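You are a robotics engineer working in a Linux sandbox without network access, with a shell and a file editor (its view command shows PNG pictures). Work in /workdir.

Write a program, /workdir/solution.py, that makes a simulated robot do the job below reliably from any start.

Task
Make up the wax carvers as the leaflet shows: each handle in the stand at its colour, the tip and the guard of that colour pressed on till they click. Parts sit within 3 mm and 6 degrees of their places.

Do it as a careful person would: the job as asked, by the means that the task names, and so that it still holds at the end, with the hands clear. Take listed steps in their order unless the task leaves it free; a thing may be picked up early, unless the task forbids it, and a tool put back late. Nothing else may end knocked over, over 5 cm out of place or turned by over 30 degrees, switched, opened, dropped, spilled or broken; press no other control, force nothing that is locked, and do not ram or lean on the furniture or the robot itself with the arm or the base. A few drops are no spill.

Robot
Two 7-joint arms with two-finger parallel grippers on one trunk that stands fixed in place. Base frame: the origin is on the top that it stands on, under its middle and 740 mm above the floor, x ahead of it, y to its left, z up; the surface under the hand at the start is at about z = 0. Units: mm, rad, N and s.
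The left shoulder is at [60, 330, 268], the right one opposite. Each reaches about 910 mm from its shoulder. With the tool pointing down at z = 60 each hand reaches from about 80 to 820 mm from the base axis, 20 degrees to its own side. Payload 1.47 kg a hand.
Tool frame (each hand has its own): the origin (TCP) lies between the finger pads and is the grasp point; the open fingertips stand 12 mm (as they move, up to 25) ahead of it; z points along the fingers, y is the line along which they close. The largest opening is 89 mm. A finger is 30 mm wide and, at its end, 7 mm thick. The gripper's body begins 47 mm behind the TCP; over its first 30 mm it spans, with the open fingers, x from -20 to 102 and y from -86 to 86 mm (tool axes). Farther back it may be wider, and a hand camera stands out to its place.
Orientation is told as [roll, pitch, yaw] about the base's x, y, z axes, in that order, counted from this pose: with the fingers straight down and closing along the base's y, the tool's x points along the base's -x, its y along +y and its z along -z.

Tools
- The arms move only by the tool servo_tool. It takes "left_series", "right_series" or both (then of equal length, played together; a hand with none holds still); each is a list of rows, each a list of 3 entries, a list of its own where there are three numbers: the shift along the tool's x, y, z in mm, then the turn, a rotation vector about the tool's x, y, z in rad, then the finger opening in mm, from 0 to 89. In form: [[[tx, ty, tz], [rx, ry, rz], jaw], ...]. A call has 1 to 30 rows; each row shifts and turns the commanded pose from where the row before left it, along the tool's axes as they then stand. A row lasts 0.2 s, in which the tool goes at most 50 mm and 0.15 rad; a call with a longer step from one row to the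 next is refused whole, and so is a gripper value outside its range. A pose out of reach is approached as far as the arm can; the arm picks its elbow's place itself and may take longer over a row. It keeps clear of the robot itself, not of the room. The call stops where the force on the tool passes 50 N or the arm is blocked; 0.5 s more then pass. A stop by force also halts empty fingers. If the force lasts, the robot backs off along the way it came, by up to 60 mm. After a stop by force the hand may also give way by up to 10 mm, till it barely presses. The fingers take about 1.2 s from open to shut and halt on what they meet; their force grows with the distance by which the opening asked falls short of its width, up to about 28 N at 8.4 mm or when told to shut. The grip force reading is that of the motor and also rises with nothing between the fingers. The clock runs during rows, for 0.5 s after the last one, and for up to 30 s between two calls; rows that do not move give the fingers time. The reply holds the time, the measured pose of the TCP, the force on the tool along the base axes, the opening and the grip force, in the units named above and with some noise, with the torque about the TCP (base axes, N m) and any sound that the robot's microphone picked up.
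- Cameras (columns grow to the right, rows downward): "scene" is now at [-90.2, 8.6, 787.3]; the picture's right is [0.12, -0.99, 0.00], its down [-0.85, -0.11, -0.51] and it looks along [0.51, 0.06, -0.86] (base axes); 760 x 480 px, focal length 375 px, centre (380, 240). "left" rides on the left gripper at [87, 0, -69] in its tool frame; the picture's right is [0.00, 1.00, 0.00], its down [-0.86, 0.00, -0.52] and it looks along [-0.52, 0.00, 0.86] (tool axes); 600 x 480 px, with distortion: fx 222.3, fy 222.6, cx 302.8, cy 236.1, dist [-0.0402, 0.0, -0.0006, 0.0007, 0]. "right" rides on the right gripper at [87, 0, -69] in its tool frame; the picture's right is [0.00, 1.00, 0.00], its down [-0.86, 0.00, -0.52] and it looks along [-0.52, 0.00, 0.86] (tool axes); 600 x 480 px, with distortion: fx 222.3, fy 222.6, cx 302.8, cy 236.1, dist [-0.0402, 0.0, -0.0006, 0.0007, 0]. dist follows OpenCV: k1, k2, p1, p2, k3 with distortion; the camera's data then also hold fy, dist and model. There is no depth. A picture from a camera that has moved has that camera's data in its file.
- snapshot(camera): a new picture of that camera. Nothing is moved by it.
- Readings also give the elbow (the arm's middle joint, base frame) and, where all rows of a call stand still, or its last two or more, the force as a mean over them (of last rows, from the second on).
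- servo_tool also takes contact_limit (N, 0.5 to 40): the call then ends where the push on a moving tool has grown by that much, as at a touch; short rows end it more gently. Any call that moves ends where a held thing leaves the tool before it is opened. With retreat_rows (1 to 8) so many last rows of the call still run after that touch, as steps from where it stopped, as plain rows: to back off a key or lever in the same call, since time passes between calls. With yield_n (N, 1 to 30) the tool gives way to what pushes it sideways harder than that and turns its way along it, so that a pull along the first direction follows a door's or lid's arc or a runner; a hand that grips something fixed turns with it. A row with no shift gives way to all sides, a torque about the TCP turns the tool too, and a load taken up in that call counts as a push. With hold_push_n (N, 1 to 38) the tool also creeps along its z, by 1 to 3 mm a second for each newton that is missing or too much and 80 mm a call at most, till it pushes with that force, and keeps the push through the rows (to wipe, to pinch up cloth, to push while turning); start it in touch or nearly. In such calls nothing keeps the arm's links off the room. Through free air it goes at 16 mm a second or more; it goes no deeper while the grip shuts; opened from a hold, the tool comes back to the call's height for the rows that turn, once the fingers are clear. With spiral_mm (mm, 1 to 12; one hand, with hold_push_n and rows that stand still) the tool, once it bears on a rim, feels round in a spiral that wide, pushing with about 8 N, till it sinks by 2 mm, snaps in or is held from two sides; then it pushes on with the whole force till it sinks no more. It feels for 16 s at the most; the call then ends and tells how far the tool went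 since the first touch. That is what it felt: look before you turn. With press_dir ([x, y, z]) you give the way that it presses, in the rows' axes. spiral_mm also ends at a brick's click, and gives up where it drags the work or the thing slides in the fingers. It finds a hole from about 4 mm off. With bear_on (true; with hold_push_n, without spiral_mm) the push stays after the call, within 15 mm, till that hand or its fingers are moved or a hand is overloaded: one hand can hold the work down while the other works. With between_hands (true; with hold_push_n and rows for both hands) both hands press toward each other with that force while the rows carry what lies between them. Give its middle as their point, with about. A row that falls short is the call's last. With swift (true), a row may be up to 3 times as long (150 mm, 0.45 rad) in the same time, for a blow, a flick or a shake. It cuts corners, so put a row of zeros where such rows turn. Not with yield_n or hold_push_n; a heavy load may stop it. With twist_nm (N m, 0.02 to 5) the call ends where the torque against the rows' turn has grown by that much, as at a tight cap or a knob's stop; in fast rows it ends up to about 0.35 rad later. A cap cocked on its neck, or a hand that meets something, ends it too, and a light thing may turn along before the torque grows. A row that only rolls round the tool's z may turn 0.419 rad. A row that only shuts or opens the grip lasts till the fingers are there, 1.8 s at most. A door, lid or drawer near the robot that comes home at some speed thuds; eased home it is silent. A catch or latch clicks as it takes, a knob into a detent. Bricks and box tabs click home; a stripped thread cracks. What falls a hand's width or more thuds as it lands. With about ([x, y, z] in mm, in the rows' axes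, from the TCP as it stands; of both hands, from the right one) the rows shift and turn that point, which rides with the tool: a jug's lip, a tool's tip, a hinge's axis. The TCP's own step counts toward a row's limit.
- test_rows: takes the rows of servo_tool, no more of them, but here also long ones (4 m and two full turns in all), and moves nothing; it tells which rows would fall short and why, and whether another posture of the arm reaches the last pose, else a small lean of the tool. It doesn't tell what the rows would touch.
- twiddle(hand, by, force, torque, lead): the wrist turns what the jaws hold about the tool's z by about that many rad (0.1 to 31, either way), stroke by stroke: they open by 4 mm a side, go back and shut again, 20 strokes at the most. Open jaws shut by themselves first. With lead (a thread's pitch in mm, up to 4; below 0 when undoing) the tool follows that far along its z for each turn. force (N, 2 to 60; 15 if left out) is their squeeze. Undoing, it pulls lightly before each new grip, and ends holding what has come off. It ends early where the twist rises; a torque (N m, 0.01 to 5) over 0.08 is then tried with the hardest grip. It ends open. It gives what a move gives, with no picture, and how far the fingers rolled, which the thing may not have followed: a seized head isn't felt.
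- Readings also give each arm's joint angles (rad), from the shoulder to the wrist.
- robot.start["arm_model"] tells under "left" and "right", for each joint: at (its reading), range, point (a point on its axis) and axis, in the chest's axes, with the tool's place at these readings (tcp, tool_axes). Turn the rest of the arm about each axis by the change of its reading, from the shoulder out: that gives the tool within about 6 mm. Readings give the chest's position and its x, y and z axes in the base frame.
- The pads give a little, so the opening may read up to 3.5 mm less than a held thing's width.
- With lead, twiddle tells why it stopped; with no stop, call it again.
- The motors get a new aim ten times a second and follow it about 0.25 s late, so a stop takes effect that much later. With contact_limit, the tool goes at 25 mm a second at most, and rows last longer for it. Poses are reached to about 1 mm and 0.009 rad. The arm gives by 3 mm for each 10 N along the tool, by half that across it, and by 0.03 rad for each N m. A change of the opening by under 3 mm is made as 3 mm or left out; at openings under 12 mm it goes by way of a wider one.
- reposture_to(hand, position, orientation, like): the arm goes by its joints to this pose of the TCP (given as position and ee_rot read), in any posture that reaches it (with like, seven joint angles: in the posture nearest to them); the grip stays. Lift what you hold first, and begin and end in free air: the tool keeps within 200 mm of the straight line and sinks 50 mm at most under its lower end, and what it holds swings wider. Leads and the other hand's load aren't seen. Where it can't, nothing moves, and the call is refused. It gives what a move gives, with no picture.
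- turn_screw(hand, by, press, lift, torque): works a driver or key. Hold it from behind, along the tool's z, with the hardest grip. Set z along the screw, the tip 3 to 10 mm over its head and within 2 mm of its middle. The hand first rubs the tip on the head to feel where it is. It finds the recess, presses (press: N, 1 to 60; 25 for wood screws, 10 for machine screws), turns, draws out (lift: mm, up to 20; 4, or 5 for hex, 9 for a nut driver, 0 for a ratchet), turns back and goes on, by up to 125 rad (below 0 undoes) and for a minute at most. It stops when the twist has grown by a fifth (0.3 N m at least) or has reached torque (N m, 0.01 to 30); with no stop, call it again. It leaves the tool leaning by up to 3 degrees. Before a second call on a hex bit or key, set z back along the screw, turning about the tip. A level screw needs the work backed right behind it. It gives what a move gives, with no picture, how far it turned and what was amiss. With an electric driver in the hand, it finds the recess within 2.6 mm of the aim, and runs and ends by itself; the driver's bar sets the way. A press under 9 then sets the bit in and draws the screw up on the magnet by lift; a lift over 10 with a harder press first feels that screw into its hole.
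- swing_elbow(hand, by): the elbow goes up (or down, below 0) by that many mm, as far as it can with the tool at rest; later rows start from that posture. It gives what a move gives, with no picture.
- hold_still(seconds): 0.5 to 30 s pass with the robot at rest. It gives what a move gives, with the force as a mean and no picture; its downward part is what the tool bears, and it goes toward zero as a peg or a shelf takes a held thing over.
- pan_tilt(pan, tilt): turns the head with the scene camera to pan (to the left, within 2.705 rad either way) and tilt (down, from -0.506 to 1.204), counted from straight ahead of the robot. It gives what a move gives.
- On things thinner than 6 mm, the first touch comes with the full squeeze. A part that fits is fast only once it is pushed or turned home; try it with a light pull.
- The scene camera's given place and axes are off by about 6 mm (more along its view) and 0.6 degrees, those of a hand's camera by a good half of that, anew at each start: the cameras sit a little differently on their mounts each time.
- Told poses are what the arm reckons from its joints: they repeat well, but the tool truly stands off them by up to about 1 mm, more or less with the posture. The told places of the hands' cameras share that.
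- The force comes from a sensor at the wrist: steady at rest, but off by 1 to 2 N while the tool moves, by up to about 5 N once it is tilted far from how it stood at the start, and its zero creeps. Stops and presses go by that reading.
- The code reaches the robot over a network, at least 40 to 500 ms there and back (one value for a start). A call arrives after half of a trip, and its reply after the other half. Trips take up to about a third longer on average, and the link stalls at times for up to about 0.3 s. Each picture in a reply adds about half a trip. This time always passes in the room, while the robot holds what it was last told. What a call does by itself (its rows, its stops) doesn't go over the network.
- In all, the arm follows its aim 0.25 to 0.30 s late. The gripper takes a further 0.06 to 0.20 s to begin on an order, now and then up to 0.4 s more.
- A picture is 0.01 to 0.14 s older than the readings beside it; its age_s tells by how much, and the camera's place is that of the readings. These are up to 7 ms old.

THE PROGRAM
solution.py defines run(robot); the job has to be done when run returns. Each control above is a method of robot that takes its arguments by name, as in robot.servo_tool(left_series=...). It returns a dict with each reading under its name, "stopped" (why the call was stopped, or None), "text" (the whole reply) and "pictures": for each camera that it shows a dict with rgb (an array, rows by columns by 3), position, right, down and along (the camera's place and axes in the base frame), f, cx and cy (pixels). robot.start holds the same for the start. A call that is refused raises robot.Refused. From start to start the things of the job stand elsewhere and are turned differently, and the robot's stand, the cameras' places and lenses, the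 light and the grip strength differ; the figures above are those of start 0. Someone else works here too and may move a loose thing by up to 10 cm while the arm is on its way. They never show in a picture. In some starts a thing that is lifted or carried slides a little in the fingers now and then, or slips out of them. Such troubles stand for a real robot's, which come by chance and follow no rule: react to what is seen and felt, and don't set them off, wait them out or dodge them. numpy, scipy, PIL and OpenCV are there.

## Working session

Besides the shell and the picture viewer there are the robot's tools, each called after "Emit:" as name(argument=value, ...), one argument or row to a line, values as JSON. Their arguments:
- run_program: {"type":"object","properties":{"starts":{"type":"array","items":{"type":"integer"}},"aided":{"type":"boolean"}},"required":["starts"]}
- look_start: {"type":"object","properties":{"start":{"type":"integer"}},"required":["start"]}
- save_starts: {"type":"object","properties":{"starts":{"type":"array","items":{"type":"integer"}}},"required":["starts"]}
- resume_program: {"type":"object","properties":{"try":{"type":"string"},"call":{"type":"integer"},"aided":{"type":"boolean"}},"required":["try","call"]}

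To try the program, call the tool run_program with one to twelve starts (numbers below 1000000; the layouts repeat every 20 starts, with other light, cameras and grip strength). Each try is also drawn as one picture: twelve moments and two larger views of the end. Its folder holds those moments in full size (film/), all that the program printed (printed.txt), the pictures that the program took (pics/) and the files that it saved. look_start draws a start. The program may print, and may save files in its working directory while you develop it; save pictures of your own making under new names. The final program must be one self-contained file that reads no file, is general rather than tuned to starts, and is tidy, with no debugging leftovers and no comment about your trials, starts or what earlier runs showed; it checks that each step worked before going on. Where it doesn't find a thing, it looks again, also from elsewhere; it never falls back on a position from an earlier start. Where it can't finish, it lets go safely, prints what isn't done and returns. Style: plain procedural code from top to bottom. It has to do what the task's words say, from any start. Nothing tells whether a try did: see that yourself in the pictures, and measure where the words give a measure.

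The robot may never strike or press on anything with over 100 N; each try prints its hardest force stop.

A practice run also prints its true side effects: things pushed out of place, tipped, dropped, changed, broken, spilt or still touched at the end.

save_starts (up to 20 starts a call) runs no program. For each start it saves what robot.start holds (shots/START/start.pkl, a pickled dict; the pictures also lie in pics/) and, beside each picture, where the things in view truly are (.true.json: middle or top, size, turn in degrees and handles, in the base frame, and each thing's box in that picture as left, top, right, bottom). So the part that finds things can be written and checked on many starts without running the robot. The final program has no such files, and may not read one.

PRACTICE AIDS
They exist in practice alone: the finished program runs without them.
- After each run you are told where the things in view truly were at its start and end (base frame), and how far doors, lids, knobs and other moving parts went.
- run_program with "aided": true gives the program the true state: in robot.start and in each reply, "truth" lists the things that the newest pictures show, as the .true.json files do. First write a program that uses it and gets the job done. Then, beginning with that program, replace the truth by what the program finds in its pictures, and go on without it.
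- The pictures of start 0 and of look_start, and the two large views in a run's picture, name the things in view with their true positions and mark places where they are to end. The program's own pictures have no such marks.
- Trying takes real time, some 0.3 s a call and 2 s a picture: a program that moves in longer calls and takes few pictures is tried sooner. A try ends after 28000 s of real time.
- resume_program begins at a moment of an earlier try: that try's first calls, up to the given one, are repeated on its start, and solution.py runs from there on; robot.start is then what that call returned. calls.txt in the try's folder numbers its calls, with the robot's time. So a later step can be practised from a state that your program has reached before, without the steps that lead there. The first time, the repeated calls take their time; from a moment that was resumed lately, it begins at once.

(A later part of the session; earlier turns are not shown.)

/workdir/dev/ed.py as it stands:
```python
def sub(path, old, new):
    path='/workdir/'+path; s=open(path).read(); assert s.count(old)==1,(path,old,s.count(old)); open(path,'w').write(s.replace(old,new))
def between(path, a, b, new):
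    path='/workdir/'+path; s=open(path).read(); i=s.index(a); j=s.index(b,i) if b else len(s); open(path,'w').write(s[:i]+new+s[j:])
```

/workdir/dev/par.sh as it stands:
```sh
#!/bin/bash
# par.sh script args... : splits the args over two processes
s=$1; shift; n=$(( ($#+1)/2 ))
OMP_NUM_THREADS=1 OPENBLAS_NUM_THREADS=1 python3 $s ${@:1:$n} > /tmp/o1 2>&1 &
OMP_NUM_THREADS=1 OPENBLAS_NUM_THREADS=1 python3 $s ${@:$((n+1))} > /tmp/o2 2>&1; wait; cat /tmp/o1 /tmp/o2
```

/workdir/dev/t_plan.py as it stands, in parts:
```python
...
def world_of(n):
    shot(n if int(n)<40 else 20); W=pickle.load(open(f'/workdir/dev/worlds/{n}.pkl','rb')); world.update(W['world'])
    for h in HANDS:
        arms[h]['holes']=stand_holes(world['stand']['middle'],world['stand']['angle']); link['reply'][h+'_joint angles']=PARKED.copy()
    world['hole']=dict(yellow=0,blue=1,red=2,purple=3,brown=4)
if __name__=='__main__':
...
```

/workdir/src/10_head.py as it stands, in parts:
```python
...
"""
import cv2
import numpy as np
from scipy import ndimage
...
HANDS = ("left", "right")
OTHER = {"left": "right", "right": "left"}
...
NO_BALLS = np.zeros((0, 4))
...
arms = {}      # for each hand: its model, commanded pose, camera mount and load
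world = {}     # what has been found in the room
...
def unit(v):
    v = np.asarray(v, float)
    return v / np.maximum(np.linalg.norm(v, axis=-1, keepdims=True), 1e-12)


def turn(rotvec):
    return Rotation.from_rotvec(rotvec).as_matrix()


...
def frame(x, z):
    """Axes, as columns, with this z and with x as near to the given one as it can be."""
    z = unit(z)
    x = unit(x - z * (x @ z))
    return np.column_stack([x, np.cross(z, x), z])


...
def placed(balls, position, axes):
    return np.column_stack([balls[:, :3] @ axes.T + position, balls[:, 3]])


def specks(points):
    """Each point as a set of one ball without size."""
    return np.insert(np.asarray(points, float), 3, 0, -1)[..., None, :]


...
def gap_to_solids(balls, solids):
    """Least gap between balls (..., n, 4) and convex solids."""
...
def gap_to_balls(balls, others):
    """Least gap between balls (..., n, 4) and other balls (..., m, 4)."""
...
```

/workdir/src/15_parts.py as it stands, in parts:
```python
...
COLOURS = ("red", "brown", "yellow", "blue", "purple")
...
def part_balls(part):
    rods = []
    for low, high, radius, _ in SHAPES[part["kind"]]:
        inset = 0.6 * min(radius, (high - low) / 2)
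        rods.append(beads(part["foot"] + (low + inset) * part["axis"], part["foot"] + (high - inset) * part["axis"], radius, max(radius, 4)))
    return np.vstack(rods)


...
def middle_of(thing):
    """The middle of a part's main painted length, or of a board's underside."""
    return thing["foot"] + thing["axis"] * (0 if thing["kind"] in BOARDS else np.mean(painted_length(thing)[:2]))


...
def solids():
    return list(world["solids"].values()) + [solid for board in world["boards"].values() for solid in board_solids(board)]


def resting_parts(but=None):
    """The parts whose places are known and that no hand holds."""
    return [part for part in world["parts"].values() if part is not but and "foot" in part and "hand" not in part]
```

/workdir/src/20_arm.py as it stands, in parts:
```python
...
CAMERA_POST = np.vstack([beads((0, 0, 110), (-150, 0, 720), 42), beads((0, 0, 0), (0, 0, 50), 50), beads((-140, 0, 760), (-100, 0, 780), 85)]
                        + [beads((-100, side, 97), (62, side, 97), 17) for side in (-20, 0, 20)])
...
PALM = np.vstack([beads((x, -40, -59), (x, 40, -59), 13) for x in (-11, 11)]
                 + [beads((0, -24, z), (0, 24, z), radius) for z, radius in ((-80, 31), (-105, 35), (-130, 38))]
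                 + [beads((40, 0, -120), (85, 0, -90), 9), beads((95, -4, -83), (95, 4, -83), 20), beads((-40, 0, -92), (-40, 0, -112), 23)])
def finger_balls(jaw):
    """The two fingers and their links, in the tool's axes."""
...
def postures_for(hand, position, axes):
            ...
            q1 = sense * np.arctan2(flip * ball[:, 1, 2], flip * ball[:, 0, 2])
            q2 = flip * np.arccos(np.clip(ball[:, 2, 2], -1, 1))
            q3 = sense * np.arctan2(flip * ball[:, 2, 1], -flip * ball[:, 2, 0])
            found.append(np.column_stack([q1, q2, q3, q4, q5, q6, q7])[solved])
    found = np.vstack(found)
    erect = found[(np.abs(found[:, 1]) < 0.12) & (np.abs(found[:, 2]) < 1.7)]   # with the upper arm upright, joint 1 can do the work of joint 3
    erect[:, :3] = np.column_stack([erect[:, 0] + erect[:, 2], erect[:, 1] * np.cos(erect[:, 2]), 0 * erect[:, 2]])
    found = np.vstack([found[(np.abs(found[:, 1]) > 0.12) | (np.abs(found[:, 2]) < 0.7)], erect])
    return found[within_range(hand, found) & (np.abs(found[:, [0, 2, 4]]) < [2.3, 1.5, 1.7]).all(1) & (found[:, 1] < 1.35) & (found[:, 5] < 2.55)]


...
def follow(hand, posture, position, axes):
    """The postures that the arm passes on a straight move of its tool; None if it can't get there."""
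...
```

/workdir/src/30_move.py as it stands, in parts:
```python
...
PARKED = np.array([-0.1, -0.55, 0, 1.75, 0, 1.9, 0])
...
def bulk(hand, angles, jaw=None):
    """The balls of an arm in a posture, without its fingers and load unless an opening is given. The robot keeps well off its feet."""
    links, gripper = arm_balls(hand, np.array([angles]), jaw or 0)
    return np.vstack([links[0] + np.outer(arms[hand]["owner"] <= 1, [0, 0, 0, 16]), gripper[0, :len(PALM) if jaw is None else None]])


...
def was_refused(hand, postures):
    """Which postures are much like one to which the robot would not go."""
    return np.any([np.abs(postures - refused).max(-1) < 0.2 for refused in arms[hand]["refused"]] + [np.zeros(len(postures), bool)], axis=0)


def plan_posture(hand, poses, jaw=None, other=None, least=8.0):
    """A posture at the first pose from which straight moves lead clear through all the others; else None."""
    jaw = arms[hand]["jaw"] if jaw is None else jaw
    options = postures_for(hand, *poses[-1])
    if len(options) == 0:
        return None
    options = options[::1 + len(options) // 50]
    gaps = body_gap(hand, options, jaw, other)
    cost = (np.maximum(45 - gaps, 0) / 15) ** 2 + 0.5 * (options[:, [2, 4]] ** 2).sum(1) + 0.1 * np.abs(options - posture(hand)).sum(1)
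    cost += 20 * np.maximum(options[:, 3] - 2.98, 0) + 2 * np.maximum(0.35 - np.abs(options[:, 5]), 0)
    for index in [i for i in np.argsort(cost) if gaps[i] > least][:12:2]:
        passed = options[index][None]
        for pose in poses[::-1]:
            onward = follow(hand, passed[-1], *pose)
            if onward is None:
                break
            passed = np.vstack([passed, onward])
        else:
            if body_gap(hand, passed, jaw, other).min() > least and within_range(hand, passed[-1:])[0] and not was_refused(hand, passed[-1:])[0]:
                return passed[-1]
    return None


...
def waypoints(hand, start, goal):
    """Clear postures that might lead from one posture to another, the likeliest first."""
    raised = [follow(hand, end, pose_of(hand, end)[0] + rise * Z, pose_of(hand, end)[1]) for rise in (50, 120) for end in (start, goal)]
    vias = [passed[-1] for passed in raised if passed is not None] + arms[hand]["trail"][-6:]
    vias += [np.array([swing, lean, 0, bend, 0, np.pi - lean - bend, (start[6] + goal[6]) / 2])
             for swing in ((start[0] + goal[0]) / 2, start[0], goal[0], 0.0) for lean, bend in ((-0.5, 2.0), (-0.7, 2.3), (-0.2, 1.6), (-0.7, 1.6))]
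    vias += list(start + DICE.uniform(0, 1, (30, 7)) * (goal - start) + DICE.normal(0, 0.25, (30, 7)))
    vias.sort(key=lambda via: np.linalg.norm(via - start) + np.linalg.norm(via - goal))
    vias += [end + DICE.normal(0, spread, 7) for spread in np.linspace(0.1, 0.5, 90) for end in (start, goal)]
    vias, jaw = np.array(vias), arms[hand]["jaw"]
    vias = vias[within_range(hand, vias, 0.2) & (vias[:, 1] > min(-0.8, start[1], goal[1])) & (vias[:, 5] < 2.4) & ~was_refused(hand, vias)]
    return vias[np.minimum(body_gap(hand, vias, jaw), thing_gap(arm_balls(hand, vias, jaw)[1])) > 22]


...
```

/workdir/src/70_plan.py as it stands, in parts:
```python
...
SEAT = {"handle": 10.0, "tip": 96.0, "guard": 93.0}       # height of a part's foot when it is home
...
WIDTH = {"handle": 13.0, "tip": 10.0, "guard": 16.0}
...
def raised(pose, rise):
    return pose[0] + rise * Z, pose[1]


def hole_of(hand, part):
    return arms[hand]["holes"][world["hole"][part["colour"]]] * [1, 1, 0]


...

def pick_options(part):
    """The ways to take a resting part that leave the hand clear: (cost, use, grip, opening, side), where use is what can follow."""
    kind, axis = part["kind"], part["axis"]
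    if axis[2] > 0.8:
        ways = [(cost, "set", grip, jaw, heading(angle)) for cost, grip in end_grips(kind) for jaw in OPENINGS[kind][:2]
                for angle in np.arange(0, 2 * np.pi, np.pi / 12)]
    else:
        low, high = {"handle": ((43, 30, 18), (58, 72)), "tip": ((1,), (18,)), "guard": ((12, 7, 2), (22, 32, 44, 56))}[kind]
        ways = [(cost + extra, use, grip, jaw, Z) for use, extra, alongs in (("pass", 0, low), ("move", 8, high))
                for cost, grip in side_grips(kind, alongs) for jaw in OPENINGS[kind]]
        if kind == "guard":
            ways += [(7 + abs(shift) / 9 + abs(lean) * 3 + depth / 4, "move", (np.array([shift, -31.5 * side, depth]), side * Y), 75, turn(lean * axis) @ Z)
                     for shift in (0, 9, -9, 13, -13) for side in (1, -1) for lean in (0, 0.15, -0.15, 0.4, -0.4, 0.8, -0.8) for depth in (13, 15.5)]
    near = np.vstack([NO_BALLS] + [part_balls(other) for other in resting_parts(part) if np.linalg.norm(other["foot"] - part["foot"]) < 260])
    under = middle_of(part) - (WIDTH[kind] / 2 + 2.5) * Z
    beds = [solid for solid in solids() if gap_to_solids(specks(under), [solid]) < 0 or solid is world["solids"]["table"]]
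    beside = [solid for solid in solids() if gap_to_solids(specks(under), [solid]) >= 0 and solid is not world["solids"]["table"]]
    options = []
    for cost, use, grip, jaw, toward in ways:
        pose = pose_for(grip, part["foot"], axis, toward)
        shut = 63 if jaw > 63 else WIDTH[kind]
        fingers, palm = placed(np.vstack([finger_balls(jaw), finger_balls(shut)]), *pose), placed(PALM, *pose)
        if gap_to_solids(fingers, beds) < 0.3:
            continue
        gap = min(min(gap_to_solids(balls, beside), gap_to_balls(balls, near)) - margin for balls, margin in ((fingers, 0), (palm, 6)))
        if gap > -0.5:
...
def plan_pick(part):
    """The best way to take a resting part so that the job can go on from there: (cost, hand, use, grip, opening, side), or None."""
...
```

```bash
cd /workdir && (time dev/par.sh dev/t_plan.py $(seq 20 38)) > /tmp/plan_before 2>&1; cat /tmp/plan_before; cat dev/v9.py dev/t_drop.py
```

```text
Traceback (most recent call last):
  File "/workdir/dev/t_plan.py", line 13, in <module>
    plans=[(plan_pick(p),p) for p in (todo if k=='guard' else todo[:1])]
            ~~~~~~~~~^^^
  File "/workdir/src/70_plan.py", line 153, in plan_pick
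    doubt = sum(1.5 + 3 * np.allclose(axis, grip[1]) for used, axis in part["failed"] if used == hand)
                                                                       ~~~~^^^^^^^^^^
KeyError: 'failed'
Traceback (most recent call last):
  File "/workdir/dev/t_plan.py", line 13, in <module>
    plans=[(plan_pick(p),p) for p in (todo if k=='guard' else todo[:1])]
            ~~~~~~~~~^^^
  File "/workdir/src/70_plan.py", line 153, in plan_pick
    doubt = sum(1.5 + 3 * np.allclose(axis, grip[1]) for used, axis in part["failed"] if used == hand)
                                                                       ~~~~^^^^^^^^^^
KeyError: 'failed'

real	0m2.053s
user	0m1.727s
sys	0m0.174s
exec(open('/workdir/dev/off.py').read())
for run in sorted(r.split('/')[-1] for r in glob.glob('/workdir/runs/018_*')+glob.glob('/workdir/runs/019_*')+glob.glob('/workdir/runs/02[25]_*')):
    out=[]
    for k in keeps(run):
        if k['tag']=='seen' and k['part']['kind']!='handle':
            V=views_of(k); p=k['part']
            fit = refine(dict(p, trust=0.5), V, [1.5 * X, 1.5 * Y, Z], [0.01 * X, 0.01 * Y], tries=64)
            m=[match_of(dict(fit, trust=0.0), [v]) for v in V]
            out.append(p['kind'][0]+p['colour'][:2]+':'+'/'.join(f'{100*x:.0f}' for x in m))
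    print(run,' '.join(out))
_n=__name__; __name__='x'
exec(open('/workdir/dev/t_plan.py').read())
from collections import Counter
def lay(p,R,n):
    r=painted_length(p)[2]
    for _ in range(999):
        mid=np.array([R.uniform(90,520),R.uniform(-450,450),r]); ax=heading(R.uniform(0,7))
        if p['kind']=='guard' and R.uniform()<0.7: mid[:2]=world['boards']['guard board']['foot'][:2]+R.normal(0,70,2)
        roll=np.cross(Z,ax); dist=R.choice([0,40,200]); last=None
        for s in np.arange(0,dist+1,1.0):
            p.update(foot=mid+s*roll-ax*np.mean(painted_length(p)[:2]),axis=ax); B=part_balls(p)+[0,0,0.5,0]
            base=np.vstack([CAMERA_POST]+[beads((60,y,0),(60,y,10),62) for y in(-330,330)])
            if min(gap_to_solids(B,[s for k,s in enumerate(solids()) if k]),gap_to_balls(B,np.vstack([base]+[part_balls(q) for q in resting_parts(p)])))<0 or not 20<middle_of(p)[0]<600: break
            last=p['foot']
        if last is not None: p['foot']=last; return
if _n=='__main__':
  C=Counter()
  for n in sys.argv[1:]:
    R=np.random.default_rng(int(n))
    for k in ('handle','tip','guard'):
      for rep in range(4):
        world_of(n)
        order=list(SHAPES)
        for q in world['parts'].values():
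            if order.index(q['kind'])<order.index(k) or q['kind']==k and R.uniform()<0.5: q.update(foot=hole_of('left',q)+SEAT[q['kind']]*Z,axis=Z)
        p=world['parts'][k,COLOURS[R.integers(5)]]; lay(p,R,n); t0=time.time(); o=plan_pick(p)
        C[k,o[2] if o else None]+=1
        if o is None:
            B=part_balls(p); near={**{a:gap_to_solids(B,[s]) for a,s in world['solids'].items() if a!='table'},**{a:gap_to_solids(B,board_solids(b)) for a,b in world['boards'].items()},'part':gap_to_balls(B,np.vstack([part_balls(q) for q in resting_parts(p)]))}
            a=min(near,key=near.get); print(n,k,middle_of(p).round()[:2],p['axis'].round(1)[:2],a,round(float(near[a])),'options',len(pick_options(p)),round(time.time()-t0),flush=True)
  print(sorted(C.items(),key=str))
```

```bash
cd /workdir && python3 - <<'E'
exec(open('/workdir/dev/ed.py').read())
sub('dev/t_plan.py',"    world['hole']=dict(yellow=0","    for p in world['parts'].values(): p['failed']=[]\n    world['hole']=dict(yellow=0")
E
(time dev/par.sh dev/t_plan.py $(seq 20 38)) > /tmp/plan_before 2>&1; cat /tmp/plan_before
python3 - <<'E'
exec(open('/workdir/dev/ed.py').read())
sub('/workdir/src/20_arm.py',"& (found[:, 1] < 1.35) & (found[:, 5] < 2.55)]","& (found[:, 1] < 1.35)\n                 & (found[:, 5] > 0.1) & (found[:, 5] < 2.55)]")
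E
(time dev/par.sh dev/t_plan.py $(seq 20 38)) > /tmp/plan_after 2>&1; cat /tmp/plan_after
```

```text
20 r2z3 r2z3 r2z3 r3z3 l4p70z3t | r1 r1 r1 r1 r1 | r1z3 r1z3 r2z3 r2z3 r1z3 18
21 l2z3 l2z3 l2z3 l2z3 l2z3 | r1 r1 r1 l1 l1 | r2z3 r3p70z3t r4z3 r6p-125z4 r10MOVE 17
22 l2z3 l2z3 l2z3 l2z3 l2z3 | l1 r1 r1 r1 r1 | r1z3 r1z3 r5p110z3 r2z3 l10MOVE 15
23 l2z3 l2z3 l2z3 l2z3 r2z3 | r1 l2 l1 r3p-25 r2p-25 | r2z3 r3p110z3 r5p110z3 r10MOVE r12MOVE 17
24 l2z3 l2z3 r2z3 r3z3 l4p70z3t | r1 r1 r1 r1 r2p-25 | r1 r1z3 r2z4 r10MOVE r2z3 13
25 l2z3 l2z3 r2z3 r3z3 l2z3 | l1 l2p25 l1 l2p25 l2p25 | r1z3 r1z3 r1z3 r1 r1z3 15
26 r2z3 r2z3 r2z3 r3z3 r2z3 | r3p-25 r3p-25 r2p-25 r7p-18 l6p-14 | r1z3 r1z3 l1z3 r3z3 NONE[ 185. -333.    7.] 19
27 l2z3 r2z3 l4p70z3t l4p70z3t l4p70z3t | r1 r1 r1 l1 l1 | r1 r1z3 l1z3 r1z3 l2z3 15
28 l2z3 l2z3 l2z3 l2z3 l2z3 | l1 l2p25 l1 r2p-25 r2p-25 | r1z3 r1z3 r1z3 r1z3 l5p-55z3t 18
29 l2z3 l2z3 l2z3 l2z3 l2z3 | l2 r3p-25 l2p25 l6p-14 r6p-18 | r1z3 r1z3 r1z3 r1z3 l3z3 21
30 l2z3 l2z3 l2z3 l2z3 l1z3 | l1 r1 r1 r1 r1 | r1z3 r1z3 r2z3 r2z3 r2z3 16
31 l2z3 l2z3 l1z3 l2z3 l1z3 | l1 l1 l1 l1 l1 | r1z3 r1z3 r1z3 r1z3 r10MOVE 17
32 l2z3 r2z3 r2z3 r3z3 l4p70z3t | l1 r1 r1 r1 r1 | r1 r1z3 r3z3 r1z3 r11MOVE 16
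33 l2z3 l2z3 l1z3 l2z3 l1z3 | r1 r1 r1 l2 l1 | r1z3 l2z3 r3z3 r10MOVE r11MOVEe 17
34 r2z3 l2z3 l2z3 l2z3 l2z3 | r1 r1 r1 r1 r1 | r1z3 r2z3 r3p70z3t r1z3 r1z3 15
35 l2z3 l2z3 l2z3 l2z3 l2z3 | r1 l1 l1 l1 l1 | r1z3 r1z3 r1z3 r1z3 r4z3 16
36 l2z3 l2z3 l2z3 r2z3 r2z3 | l1 l2 l2 r3p-25 r2p-25 | r1z3 r1 r1z3 r10p70MOVE r24p-55MOVE 16
37 l2z3 l2z3 l2z3 l2z3 l2z3 | l1 l1 l1 l1 l1 | r5p-70z3 l10MOVE r10MOVE r12MOVEe r1z3 14
38 l2z3 l2z3 l2z3 l2z3 l2z3 | l1 l1 l1 l2 l2p25 | r2z3 r1z3 r3p110z3 l12p110MOVE r12MOVE 16

real	2m50.409s
user	4m33.696s
sys	0m11.793s
20 r2z3 r2z3 r2z3 r3z3 l4p70z3t | r1 r1 r1 r1 r1 | r1z3 r1z3 r2z3 r2z3 r1z3 16
21 l2z3 l2z3 l2z3 l2z3 l2z3 | r1 r1 r1 l1 l1 | r2z3 r3p70z3t r4z3 r6p-125z4 r10MOVE 15
22 l2z3 l2z3 l2z3 l2z3 l2z3 | l1 r1 r1 r1 r1 | r1z3 r1z3 r5p110z3 r2z3 l10MOVE 16
23 l2z3 l2z3 l2z3 l2z3 r2z3 | r1 l2 l1 r3p-25 r2p-25 | r2z3 r3p110z3 r5p110z3 r10MOVE r12MOVE 14
24 l2z3 l2z3 r2z3 r3z3 l4p70z3t | r1 r1 r1 r1 r2p-25 | r1 r1z3 r2z4 r10MOVE r2z3 13
25 l2z3 l2z3 r2z3 r3z3 l2z3 | l1 l2p25 l1 l2p25 l2p25 | r1z3 r1z3 r1z3 r1 r1z3 15
26 r2z3 r2z3 r2z3 r3z3 r2z3 | r3p-25 r3p-25 r2p-25 r7p-18 l6p-14 | r1z3 r1z3 l1z3 r3z3 NONE[ 185. -333.    7.] 21
27 l2z3 r2z3 l4p70z3t l4p70z3t l4p70z3t | r1 r1 r1 l1 l1 | r1 r1z3 l1z3 r1z3 l2z3 16
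28 l2z3 l2z3 l2z3 l2z3 l2z3 | l1 l2p25 l1 r2p-25 r2p-25 | r1z3 r1z3 r1z3 r1z3 l5p-55z3t 19
29 l2z3 l2z3 l2z3 l2z3 l2z3 | l2 r3p-25 l2p25 l6p-14 r6p-18 | r1z3 r1z3 r1z3 r1z3 l3z3 23
30 l2z3 l2z3 l2z3 l2z3 l1z3 | l1 r1 r1 r1 r1 | r1z3 r1z3 r2z3 r2z3 r2z3 15
31 l2z3 l2z3 l1z3 l2z3 l1z3 | l1 l1 l1 l1 l1 | r1z3 r1z3 r1z3 r1z3 r10MOVE 15
32 l2z3 r2z3 r2z3 r3z3 l4p70z3t | l1 r1 r1 r1 r1 | r1 r1z3 r3z3 r1z3 r11MOVE 15
33 l2z3 l2z3 l1z3 l2z3 l1z3 | r1 r1 r1 l2 l1 | r1z3 l2z3 r3z3 r10MOVE r11MOVEe 15
34 r2z3 l2z3 l2z3 l2z3 l2z3 | r1 r1 r1 r1 r1 | r1z3 r2z3 r3p70z3t r1z3 r1z3 15
35 l2z3 l2z3 l2z3 l2z3 l2z3 | r1 l1 l1 l1 l1 | r1z3 r1z3 r1z3 r1z3 r4z3 17
36 l2z3 l2z3 l2z3 r2z3 r2z3 | l1 l2 l2 r3p-25 r2p-25 | r1z3 r1 r1z3 r10p70MOVE r24p-55MOVE 14
37 l2z3 l2z3 l2z3 l2z3 l2z3 | l1 l1 l1 l1 l1 | r5p-70z3 l10MOVE r10MOVE r12MOVEe r1z3 13
38 l2z3 l2z3 l2z3 l2z3 l2z3 | l1 l1 l1 l2 l2p25 | r2z3 r1z3 r3p110z3 l12p110MOVE r12MOVE 16

real	2m47.717s
user	4m41.234s
sys	0m11.929sTraceback (most recent call last):
  File "<stdin>", line 2, in <module>
  File "<string>", line 2, in sub
FileNotFoundError: [Errno 2] No such file or directory: '/workdir//workdir/src/20_arm.py'
```

```bash
cd /workdir && python3 - <<'E'
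exec(open('/workdir/dev/ed.py').read())
sub('src/20_arm.py',"& (found[:, 1] < 1.35) & (found[:, 5] < 2.55)]","& (found[:, 1] < 1.35)\n                 & (found[:, 5] > 0.1) & (found[:, 5] < 2.55)]")
E
grep -n "found\[:, 5\]" src/20_arm.py
(time dev/par.sh dev/t_plan.py $(seq 20 38)) > /tmp/plan_after 2>&1; cat /tmp/plan_after
```

```text
94:                 & (found[:, 5] > 0.1) & (found[:, 5] < 2.55)]
20 r2z3 r2z3 r2z3 r3z3 l4p70z3t | r1 r1 r1 r1 r1 | r1z3 r1z3 r2z3 r2z3 r1z3 15
21 l2z3 l2z3 l2z3 l2z3 l2z3 | r1 r1 r1 l1 l1 | r2z3 r3p70z3t r4z3 r6p-125z4 r10MOVE 14
22 l2z3 l2z3 l2z3 l2z3 l2z3 | l1 r1 r1 r1 r1 | r1z3 r1z3 r5p110z3 r2z3 l10MOVE 14
23 l2z3 l2z3 l2z3 l2z3 r2z3 | r1 l2 l1 r3p-25 r2p-25 | r2z3 r3p110z4 r5p110z4 r10MOVE r12MOVE 15
24 l2z3 l2z3 r2z3 r3z3 l4p70z3t | r1 r1 r1 r1 r2p-25 | r1 r1z3 r2z4 r10MOVE r2z3 14
25 l2z3 l2z3 r2z3 r3z3 l2z3 | l1 l2p25 l1 l2p25 l2p25 | r1z3 r1z3 r1z3 r1 r1z3 15
26 r2z3 r2z3 r2z3 r3z3 r2z3 | r3p-25 r3p-25 r2p-25 r7p-18 l6p-14 | r1z3 r1z3 l1z3 r3z3 NONE[ 185. -333.    7.] 20
27 l2z3 r2z3 l4p70z3t l4p70z3t l4p70z3t | r1 r1 r1 l1 l1 | r1 r1z3 l1z3 r1z3 l2z3 14
28 l2z3 l2z3 l2z3 l2z3 l2z3 | l1 l2p25 l1 r2p-25 r2p-25 | r1z3 r1z3 r1z3 r1z3 r6p70z3t 16
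29 l2z3 l2z3 l2z3 l2z3 l2z3 | l2 r3p-25 l2p25 l6p-14 r6p-18 | r1z3 r1z3 r1z3 r1z3 l3z3 20
30 l2z3 l2z3 l2z3 l2z3 l1z3 | l1 r1 r1 r1 r1 | r1z3 r1z3 r2z3 r2z3 r2z3 14
31 l2z3 l2z3 l1z3 l2z3 l1z3 | l1 l1 l1 l1 l1 | r1z3 r1z3 r1z3 r1z3 r10MOVE 14
32 l2z3 r2z3 r2z3 r3z3 l4p70z3t | l1 r1 r1 r1 r1 | r1 r1z3 r3z3 r1z3 r11MOVE 13
33 l2z3 l2z3 l1z3 l2z3 l1z3 | r1 r1 r1 l2 l1 | r1z3 l2z3 r3z3 r10MOVE r11MOVEe 13
34 r2z3 l2z3 l2z3 l2z3 l2z3 | r1 r1 r1 r1 r1 | r1z3 r2z3 r3p70z3t r1z3 r1z3 14
35 l2z3 l2z3 l2z3 l2z3 l2z3 | r1 l1 l1 l1 l1 | r1z3 r1z3 r1z3 r1z3 r4z3 15
36 l2z3 l2z3 l2z3 r2z3 r2z3 | l1 l2 l2 r3p-25 r2p-25 | r1z3 r1 r1z3 r10p70MOVE r24p-55MOVE 13
37 l2z3 l2z3 l2z3 l2z3 l2z3 | l1 l1 l1 l1 l1 | r5p-70z3 l10MOVE r10MOVE r12MOVEe r1z3 12
38 l2z3 l2z3 l2z3 l2z3 l2z3 | l1 l1 l1 l2 l2p25 | r2z3 r1z3 r3p110z3 l12p110MOVE r12MOVE 15

real	2m37.681s
user	4m29.641s
sys	0m11.517s
```

```bash
cd /workdir && cat > dev/x4.py <<'E'
__name__='x'
exec(open('/workdir/dev/t_plan.py').read())
world_of('26')
for k in('handle','tip'):
    for c in COLOURS: world['parts'][k,c].update(foot=hole_of('left',world['parts'][k,c])+SEAT[k]*Z,axis=Z)
for c in COLOURS:
    p=world['parts']['guard',c]; print(c,middle_of(p),p['foot'],p['axis'],len(pick_options(p)))
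print({k:(b['foot'],b['axis']) for k,b in world['boards'].items()}, world['stand'])
E
python3 dev/x4.py; grep -n "guard" runs/025_start46/log.txt | head -40; ls runs/025_start46 shots/26
```

```text
red [ 184.71 -332.84    7.16] [ 183.65 -349.81    7.16] [0.06 1.   0.  ] 8
brown [ 311.21 -203.82    7.14] [ 316.27 -220.05    7.14] [-0.3   0.95  0.  ] 448
yellow [ 293.89 -105.1     6.86] [309.92 -99.44   6.86] [-0.94 -0.33  0.  ] 297
blue [ 291.9  -382.8     7.31] [ 299.19 -367.44    7.31] [-0.43 -0.9   0.  ] 299
purple [ 331.91 -314.02    7.16] [ 317.21 -322.56    7.16] [0.86 0.5  0.  ] 316
{'guard board': (array([ 246.52, -312.49,    0.  ]), array([0.02, 1.  , 0.  ])), 'tip block': (array([ 159.43, -284.29,    0.  ]), array([0.03, 1.  , 0.  ])), 'handle rest': (array([215.  , 257.27,   0.  ]), array([0.39, 0.92, 0.  ]))} {'middle': array([145.36,   0.18,  44.  ]), 'angle': np.float64(1.5747277691484765)}
1:[83] surveyed [145.3   0.4  44. ] {'guard board': 0.32, 'tip block': 0.31, 'handle rest': 0.21} [0.51, 0.48, 0.46, 0.49, 0.46, 0.58, 0.54, 0.47, 0.51, 0.5, 0.57, 0.42, 0.5, 0.56, 0.56]
116:[754] == the brown guard try 1 right
125:[824] == the yellow guard try 1 left
134:[893] == the red guard try 1 left
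139:[940] == the red guard try 2 right
148:[1028]  seen the red guard True [0.5]
149:[1028]  seen the brown guard True [0.53]
150:[1028]  seen the yellow guard True [0.37]
152:[1035]  seen the red guard True [0.5]
153:[1035]  seen the brown guard True [0.54]
154:[1035]  seen the yellow guard True [0.38]
runs/025_start46:
calls.txt
data.pkl
film
film.png
log.txt
pics
printed.txt
solution.py

shots/26:
pics
start.pkl
```

Emit:
look_start(
  start=26,
)

```text
clock: 0.0
left_position: [387.4, 56.7, 311.6]
left_ee_rot: [0.0, 0.0, 0.0]
left_ft_force: [0.0, 0.0, 0.0]
left_ft_torque: [0.0, 0.0, 0.0]
left_width: 88.8
left_grip_force: 0.1
left_joint angles: [0.67, -0.18, 0.023, 1.993, 0.005, 1.326, -2.449]
left_elbow: [58.9, 329.1, 565.9]
right_position: [517.8, -309.5, 259.9]
right_ee_rot: [0.0, 0.0, 0.0]
right_ft_force: [0.0, 0.0, 0.0]
right_ft_torque: [0.0, 0.0, 0.0]
right_width: 88.8
right_grip_force: 0.0
right_joint angles: [-1.478, 0.585, 1.794, 1.979, -0.586, 1.349, -2.637]
right_elbow: [125.1, -477.0, 519.0]
chest position: [0.1, 0.0, 267.9]
chest axes: [[1.0, 0.0004, 0.0], [-0.0004, 1.0, 0.0], [0.0, 0.0, 1.0]]
head pan, tilt: [-0.037, 1.072]
pictures: runs/026_start26/pics/000_scene.png, runs/026_start26/pics/000_right.png, runs/026_start26/pics/000_left.png
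```

View /workdir/runs/026_start26/pics/000_scene.png

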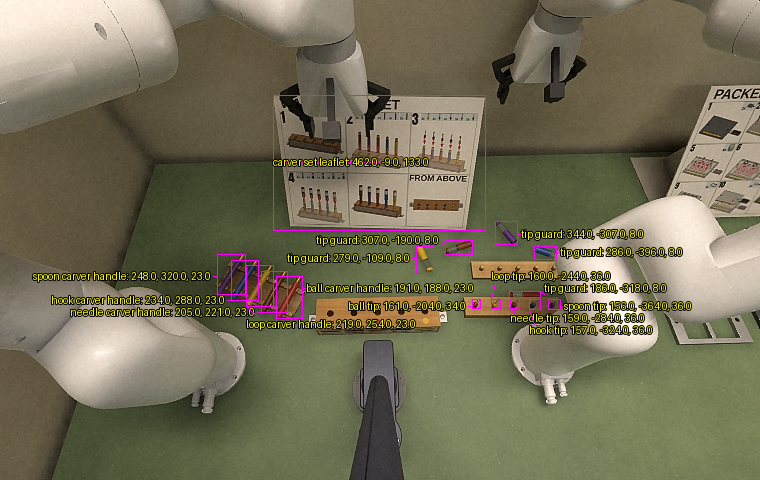

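```bash
cd /workdir && python3 - <<'E'
exec(open('/workdir/dev/ed.py').read())
sub('src/30_move.py',"& (vias[:, 5] < 2.4) & ~was_refused(hand, vias)]","& (np.abs(vias[:, 5] - 1.25) < 1.15) & ~was_refused(hand, vias)]")
sub('src/30_move.py',"2 * np.maximum(0.35 - np.abs(options[:, 5]), 0)","2 * np.maximum(0.35 - options[:, 5], 0)")
E
(time dev/par.sh dev/t_drop.py $(seq 20 38)) 2>&1 | cut -c1-200
```

```text
20 handle [133. 438.] [ 0.1 -1. ] part 53 options 80 1
20 tip [461.  81.] [-0.5 -0.9] leaflet 1 options 0 0
21 tip [476.  58.] [-0.1 -1. ] leaflet 1 options 0 0
22 handle [119.  11.] [-0. -1.] tip block 81 options 100 1
22 tip [107. 378.] [-0.7  0.7] handle rest 154 options 24 0
22 tip [348. 264.] [0.7 0.8] handle rest 0 options 0 0
22 guard [ 467. -112.] [-0.1 -1. ] leaflet 0 options 0 1
22 guard [129. 293.] [0.8 0.5] handle rest 102 options 488 3
23 guard [ 96. 428.] [ 0.6 -0.8] handle rest 72 options 369 2
24 tip [ 265. -412.] [0.1 1. ] tip block 1 options 0 0
24 tip [ 358. -294.] [ 0.5 -0.9] guard board 1 options 0 0
25 tip [ 148. -260.] [-0.9 -0.4] tip block 1 options 0 0
26 handle [ 557. -340.] [-0.4 -0.9] back wall 1 options 0 0
26 handle [565. 397.] [ 0. -1.] back wall 5 options 0 0
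26 tip [207. 361.] [-0.7 -0.8] handle rest 6 options 0 0
26 guard [292. 561.] [1.  0.1] left wall 1 options 0 1
27 handle [454. 615.] [1.  0.1] left wall 1 options 0 0
28 handle [525.   3.] [ 0.8 -0.5] leaflet 1 options 0 0
28 handle [233. 406.] [-0.1 -1. ] handle rest 1 options 0 0
29 handle [253. 235.] [-0.4 -0.9] handle rest 1 options 0 0
29 handle [498. 334.] [-0.8 -0.6] leaflet 1 options 0 0
29 tip [518. 308.] [-1. -0.] leaflet 0 options 0 0
[(('guard', 'move'), 10), (('guard', 'pass'), 26), (('guard', None), 4), (('handle', 'move'), 2), (('handle', 'pass'), 29), (('handle', None), 9), (('tip', 'move'), 14), (('tip', 'pass'), 17), (('tip'
31 tip [488. 276.] [-0.9 -0.4] leaflet 0 options 0 0
32 tip [156. 345.] [ 0.8 -0.5] handle rest 1 options 8 0
32 tip [257.  23.] [-0.2 -1. ] stand 1 options 0 0
33 tip [331.  98.] [0.1 1. ] stand 0 options 0 0
33 tip [ 150. -357.] [1.  0.2] tip block 0 options 22 0
34 handle [ 43. 251.] [0.9 0.3] handle rest 132 options 100 1
34 tip [54. 10.] [-0.3  1. ] tip block 121 options 24 0
34 tip [238. 388.] [-0.7 -0.7] handle rest 0 options 0 0
34 tip [243. -78.] [-1.  -0.2] tip block 1 options 0 0
35 tip [ 29. -61.] [0.5 0.9] tip block 136 options 24 0
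35 tip [248. -71.] [-0.7 -0.7] stand 1 options 0 0
36 handle [127. -64.] [-0.7 -0.7] stand 2 options 48 1
36 guard [ 124. -300.] [-0.3  0.9] tip block 36 options 475 3
37 tip [ 126. -245.] [-0.  1.] tip block 37 options 20 0
37 tip [472.  59.] [-0.4 -0.9] leaflet 0 options 0 0
37 tip [ 373. -314.] [ 0.1 -1. ] guard board 0 options 0 0
37 guard [127. 358.] [-0.2  1. ] handle rest 130 options 500 2
38 tip [109. 272.] [ 1.  -0.2] stand 86 options 24 0
38 tip [ 120. -177.] [ 0.5 -0.9] tip block 1 options 0 0
38 tip [484. 274.] [-0.5  0.9] leaflet 0 options 0 0
38 guard [ 148. -247.] [ 0.1 -1. ] tip block 0 options 159 2
[(('guard', 'move'), 10), (('guard', 'pass'), 23), (('guard', None), 3), (('handle', 'move'), 3), (('handle', 'pass'), 31), (('handle', None), 2), (('tip', 'move'), 4), (('tip', 'pass'), 16), (('tip',

real	1m1.703s
user	1m51.722s
sys	0m4.871s
```

```bash
cd /workdir && python3 - <<'E'
exec(open('/workdir/dev/ed.py').read())
between('src/70_plan.py','def pick_options(part):','    kind, axis = part','''def surroundings(part):
    """What a resting part lies on, the solids beside it and the balls of the parts near it."""
    under = specks(middle_of(part) - (WIDTH[part["kind"]] / 2 + 2.5) * Z)
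    beds = [solid for solid in solids() if gap_to_solids(under, [solid]) < 0 or solid is world["solids"]["table"]]
    beside = [solid for solid in solids() if gap_to_solids(under, [solid]) >= 0 and solid is not world["solids"]["table"]]
    return beds, beside, np.vstack([NO_BALLS] + [part_balls(other) for other in resting_parts(part) if np.linalg.norm(other["foot"] - part["foot"]) < 260])


def pick_options(part):
    """The ways to take a resting part that leave the hand clear: (cost, use, grip, opening, side), where use is what can follow."""
''')
between('src/70_plan.py','    near = np.vstack([NO_BALLS] + [part_balls(other) for other in resting_parts(part) if np.linalg.norm(other["foot"] - part["foot"]) < 260])\n    under','    options = []','''    beds, beside, near = surroundings(part)
''')
open('src/70_plan.py','a').write('''

def plan_roll(part):
    """A stroke of the shut fingertips over a lying part that rolls it into the open: (hand, first pose, last pose, part's shift), or None."""
    beds, beside, near = surroundings(part)
    feet = np.vstack([CAMERA_POST] + [bulk(hand, PARKED)[:3] for hand in HANDS])

    def gap(balls):
        return min(gap_to_solids(balls, beside), gap_to_balls(balls, near))

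    def room(shift):
        balls = part_balls(part) + [*shift, 0]
        return min(gap(balls), gap_to_balls(balls, feet) / 4, 25)
    strokes, slack = [], min(gap(part_balls(part)), 0)
    for away, far in product(np.outer((1, -1), unit(np.cross(Z, part["axis"]))), (25, 18, 13, 9, 6, 4.5, 3)):
        gain = room(far * away) - room(0 * away)
        for lean, tilt, flip in product((0, 0.13, 0.26, 0.4), (0, 0.45, -0.45, 0.8, -0.8), (1, -1)) if gain > 0.5 else ():
            face, normal = (turn(lean * np.cross(Z, away)) @ direction for direction in (away, Z))
            axes = frame(flip * face, -normal) @ turn(tilt * X)
            touching = np.array([flip * (far + 0.5 - 15), 7 * np.sign(tilt), 25])
            first = middle_of(part) + WIDTH[part["kind"]] / 2 * normal - axes @ touching
            poses = [(first, axes), (first + far * (away + face), axes)]
            fingers, palm = (np.vstack([placed(balls, *pose) for pose in poses]) for balls in (finger_balls(0), PALM))
            if gap_to_solids(fingers, beds) > 1 and min(gap(fingers) - 0.8, gap(palm) - 5) > slack:
                strokes.append((4 * lean + 2 * abs(tilt) - 0.3 * flip - gain, poses, far * away))
    for _, poses, shift in sorted(strokes, key=lambda stroke: stroke[0])[:150]:
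        for hand in sorted(HANDS, key=lambda hand: abs(np.linalg.norm(poses[0][0] - arms[hand]["points"][0]) - 420)):
            if plan_posture(hand, [raised(poses[0], 50), *poses], 0, bulk(OTHER[hand], PARKED), 10) is not None:
                return hand, *poses, shift
    return None
''')
sub('src/10_head.py','import cv2\n','from itertools import product\n\nimport cv2\n')
sub('dev/t_drop.py',"""        C[k,o[2] if o else None]+=1
""","""        rolls=[]; mid0=middle_of(p)
        while (o is None or o[0]>13) and len(rolls)<6:
            r=plan_roll(p)
            if r is None: break
            p['foot']=p['foot']+r[3]; rolls.append(round(float(np.linalg.norm(r[3])))); o=plan_pick(p)
        if rolls: print(n,k,mid0.round()[:2],'rolls',rolls,'->',o and (round(o[0]),o[2]),round(time.time()-t0))
        C[k,o[2] if o else None]+=1
""")
E
sed -n '/^def surroundings/,/^def plan_pick/p' src/70_plan.py; (time dev/par.sh dev/t_drop.py $(seq 20 38)) 2>&1 | cut -c1-250
```

```text
def surroundings(part):
    """What a resting part lies on, the solids beside it and the balls of the parts near it."""
    under = specks(middle_of(part) - (WIDTH[part["kind"]] / 2 + 2.5) * Z)
    beds = [solid for solid in solids() if gap_to_solids(under, [solid]) < 0 or solid is world["solids"]["table"]]
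    beside = [solid for solid in solids() if gap_to_solids(under, [solid]) >= 0 and solid is not world["solids"]["table"]]
    return beds, beside, np.vstack([NO_BALLS] + [part_balls(other) for other in resting_parts(part) if np.linalg.norm(other["foot"] - part["foot"]) < 260])


def pick_options(part):
    """The ways to take a resting part that leave the hand clear: (cost, use, grip, opening, side), where use is what can follow."""
    kind, axis = part["kind"], part["axis"]
    if axis[2] > 0.8:
        ways = [(cost, "set", grip, jaw, heading(angle)) for cost, grip in end_grips(kind) for jaw in OPENINGS[kind][:2]
                for angle in np.arange(0, 2 * np.pi, np.pi / 12)]
    else:
        low, high = {"handle": ((43, 30, 18), (58, 72)), "tip": ((1,), (18,)), "guard": ((12, 7, 2), (22, 32, 44, 56))}[kind]
        ways = [(cost + extra, use, grip, jaw, Z) for use, extra, alongs in (("pass", 0, low), ("move", 8, high))
                for cost, grip in side_grips(kind, alongs) for jaw in OPENINGS[kind]]
        if kind == "guard":
            ways += [(7 + abs(shift) / 9 + abs(lean) * 3 + depth / 4, "move", (np.array([shift, -31.5 * side, depth]), side * Y), 75, turn(lean * axis) @ Z)
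                     for shift in (0, 9, -9, 13, -13) for side in (1, -1) for lean in (0, 0.15, -0.15, 0.4, -0.4, 0.8, -0.8) for depth in (13, 15.5)]
    beds, beside, near = surroundings(part)
    options = []
    for cost, use, grip, jaw, toward in ways:
        pose = pose_for(grip, part["foot"], axis, toward)
        shut = 63 if jaw > 63 else WIDTH[kind]
        fingers, palm = placed(np.vstack([finger_balls(jaw), finger_balls(shut)]), *pose), placed(PALM, *pose)
        if gap_to_solids(fingers, beds) < 0.3:
            continue
        gap = min(min(gap_to_solids(balls, beside), gap_to_balls(balls, near)) - margin for balls, margin in ((fingers, 0), (palm, 6)))
        if gap > -0.5:
            play = (jaw - shut) / 2
            options.append((cost + 5 / (gap + 1.5) + 4 / play + (9 if gap < 0.8 else 0), use, grip, jaw, toward))
    return options


def plan_pick(part):
20 handle [133. 438.] rolls [25, 18] -> None 2
20 handle [175. 444.] [ 0.1 -1. ] handle rest 18 options 68 2
20 tip [461.  81.] rolls [18] -> (11, 'move') 0
20 guard [203. -50.] rolls [6] -> (13, 'move') 3
21 tip [476.  58.] rolls [13, 18] -> (3, 'pass') 1
21 tip [446. 170.] rolls [5] -> (13, 'move') 0
22 handle [119.  11.] rolls [25] -> (3, 'pass') 2
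22 tip [107. 378.] [-0.7  0.7] handle rest 154 options 24 2
22 tip [348. 264.] rolls [9] -> (2, 'pass') 1
22 guard [ 467. -112.] rolls [13] -> (12, 'move') 1
22 guard [129. 293.] [0.8 0.5] handle rest 102 options 488 7
23 tip [ 344. -409.] rolls [25] -> (10, 'move') 0
23 guard [ 96. 428.] rolls [9, 18, 25, 25] -> (12, 'move') 8
23 guard [ 255. -370.] rolls [18] -> (3, 'pass') 1
23 guard [ 414. -275.] rolls [9, 18] -> (2, 'pass') 2
24 tip [ 265. -412.] rolls [13] -> (2, 'pass') 0
24 tip [ 358. -294.] rolls [25] -> (2, 'pass') 1
25 tip [ 148. -260.] rolls [3] -> None 0
25 tip [ 149. -262.] [-0.9 -0.4] tip block 4 options 0 0
26 handle [ 557. -340.] rolls [25] -> (13, 'move') 1
26 handle [565. 397.] rolls [9, 13] -> None 1
26 handle [543. 396.] [ 0. -1.] back wall 27 options 0 1
26 tip [207. 361.] rolls [9] -> (11, 'move') 0
26 guard [292. 561.] rolls [9, 18] -> (14, 'move') 2
27 handle [454. 615.] rolls [6, 13, 9] -> None 1
27 handle [457. 587.] [1.  0.1] left wall 28 options 0 1
27 guard [248. -41.] rolls [18] -> (4, 'pass') 2
28 handle [525.   3.] rolls [18, 18] -> None 1
28 handle [506. -27.] [ 0.8 -0.5] leaflet 32 options 12 1
28 handle [233. 406.] rolls [18] -> (4, 'pass') 1
29 handle [253. 235.] rolls [25] -> (2, 'pass') 1
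29 handle [498. 334.] rolls [25] -> (3, 'pass') 1
29 tip [518. 308.] [-1. -0.] leaflet 0 options 0 0
[(('guard', 'move'), 11), (('guard', 'pass'), 28), (('guard', None), 1), (('handle', 'move'), 3), (('handle', 'pass'), 33), (('handle', None), 4), (('tip', 'move'), 16), (('tip', 'pass'), 21), (('tip', None), 3)]
30 handle [ 276. -314.] rolls [9] -> (4, 'pass') 1
30 guard [275. -95.] rolls [18] -> (3, 'pass') 1
31 tip [488. 276.] rolls [25] -> (10, 'move') 0
32 tip [156. 345.] [ 0.8 -0.5] handle rest 1 options 8 2
32 tip [257.  23.] rolls [6, 13, 13] -> (11, 'move') 1
33 tip [331.  98.] rolls [6, 13, 13] -> (12, 'move') 1
33 tip [ 150. -357.] [1.  0.2] tip block 0 options 22 3
34 handle [ 43. 251.] [0.9 0.3] handle rest 132 options 100 4
34 tip [54. 10.] [-0.3  1. ] tip block 121 options 24 3
34 tip [238. 388.] rolls [18] -> (11, 'move') 0
34 tip [243. -78.] rolls [4, 25, 25] -> (10, 'move') 1
35 tip [ 29. -61.] rolls [6, 13] -> None 9
35 tip [ 46. -70.] [0.5 0.9] tip block 123 options 24 9
35 tip [248. -71.] rolls [13, 25] -> (9, 'move') 1
35 guard [ 241. -225.] rolls [25] -> (2, 'pass') 1
36 handle [127. -64.] rolls [9, 4] -> None 8
36 handle [118. -54.] [-0.7 -0.7] stand 11 options 56 8
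36 guard [ 384. -227.] rolls [18] -> (11, 'move') 1
36 guard [ 124. -300.] [-0.3  0.9] tip block 36 options 475 4
37 tip [ 126. -245.] rolls [9, 13, 6] -> (11, 'move') 2
37 tip [472.  59.] rolls [13] -> (12, 'move') 0
37 tip [ 373. -314.] rolls [18] -> (3, 'pass') 1
37 guard [127. 358.] [-0.2  1. ] handle rest 130 options 500 5
38 handle [384.  93.] rolls [25] -> (2, 'pass') 1
38 tip [109. 272.] [ 1.  -0.2] stand 86 options 24 3
38 tip [ 120. -177.] rolls [6, 9] -> None 1
38 tip [ 107. -184.] [ 0.5 -0.9] tip block 16 options 0 1
38 tip [484. 274.] rolls [25] -> (13, 'move') 0
38 guard [389.   8.] rolls [25] -> (2, 'pass') 2
38 guard [ 148. -247.] rolls [6] -> None 3
38 guard [ 142. -248.] [ 0.1 -1. ] tip block 6 options 183 3
38 guard [ 197. -192.] rolls [25] -> (1, 'pass') 1
[(('guard', 'move'), 6), (('guard', 'pass'), 27), (('guard', None), 3), (('handle', 'move'), 2), (('handle', 'pass'), 32), (('handle', None), 2), (('tip', 'move'), 13), (('tip', 'pass'), 17), (('tip', None), 6)]

real	1m44.924s
user	3m7.612s
sys	0m5.965s
```

```bash
cd /workdir && python3 - <<'E'
exec(open('/workdir/dev/ed.py').read())
between('src/70_plan.py','    def room(shift):','            face, normal','''    def crowding(balls):
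        gaps = [gap_to_solids(balls, [solid]) for solid in beside] + [gap_to_balls(balls, near), gap_to_balls(balls, feet) / 2]
        return (1 / (np.array(gaps) - slack + 10).clip(2) ** 2).sum()
    balls, strokes = part_balls(part), []
    slack = min(gap(balls), 0)
    for away, far in product(np.outer((1, -1), unit(np.cross(Z, part["axis"]))), (25, 18, 13, 9, 6, 4.5, 3)):
        if crowding(balls + [*far * away, 0]) > crowding(balls + [*(far - 1) * away, 0]):
            continue
        for lean, tilt, flip in product((0, 0.13, 0.26, 0.4), (0, 0.45, -0.45, 0.8, -0.8), (1, -1)):
''')
sub('src/70_plan.py','0.3 * flip - gain,','0.3 * flip - far / 2,')
sub('src/70_plan.py','(np.vstack([placed(balls, *pose) for pose in poses]) for balls in (finger_balls(0), PALM))','(np.vstack([placed(shape, *pose) for pose in poses]) for shape in (finger_balls(0), PALM))')
E
(time dev/par.sh dev/t_drop.py $(seq 20 38)) 2>&1 | cut -c1-250 | grep -v "move')\|pass')"; grep -h "^\[" /tmp/o1 /tmp/o2
```

```text
20 handle [133. 438.] rolls [13] -> None 1
20 handle [145. 440.] [ 0.1 -1. ] part 44 options 74 1
22 tip [107. 378.] [-0.7  0.7] handle rest 154 options 24 2
22 guard [129. 293.] [0.8 0.5] handle rest 102 options 488 7
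28 handle [233. 406.] rolls [25, 25, 25, 25, 25, 25] -> None 2
28 handle [233. 406.] [-0.1 -1. ] handle rest 1 options 0 3
29 tip [518. 308.] [-1. -0.] leaflet 0 options 0 0
32 tip [156. 345.] [ 0.8 -0.5] handle rest 1 options 8 2
33 tip [ 150. -357.] [1.  0.2] tip block 0 options 22 2
34 handle [ 43. 251.] [0.9 0.3] handle rest 132 options 100 4
34 tip [54. 10.] [-0.3  1. ] tip block 121 options 24 3
35 tip [ 29. -61.] [0.5 0.9] tip block 136 options 24 3
35 tip [248. -71.] rolls [25, 25, 25, 25, 25, 25] -> None 2
35 tip [248. -71.] [-0.7 -0.7] stand 1 options 0 2
36 handle [127. -64.] rolls [9, 4] -> None 7
36 handle [118. -54.] [-0.7 -0.7] stand 11 options 56 7
36 guard [ 124. -300.] [-0.3  0.9] tip block 36 options 475 4
37 tip [ 126. -245.] rolls [6] -> None 0
37 tip [ 132. -245.] [-0.  1.] tip block 32 options 20 0
37 guard [127. 358.] [-0.2  1. ] handle rest 130 options 500 5
38 tip [109. 272.] [ 1.  -0.2] stand 86 options 24 3

real	1m34.097s
user	2m59.873s
sys	0m4.652s
[(('guard', 'move'), 10), (('guard', 'pass'), 29), (('guard', None), 1), (('handle', 'move'), 4), (('handle', 'pass'), 34), (('handle', None), 2), (('tip', 'move'), 17), (('tip', 'pass'), 21), (('tip', None), 2)]
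[(('guard', 'move'), 8), (('guard', 'pass'), 26), (('guard', None), 2), (('handle', 'move'), 2), (('handle', 'pass'), 32), (('handle', None), 2), (('tip', 'move'), 10), (('tip', 'pass'), 19), (('tip', None), 7)]
```

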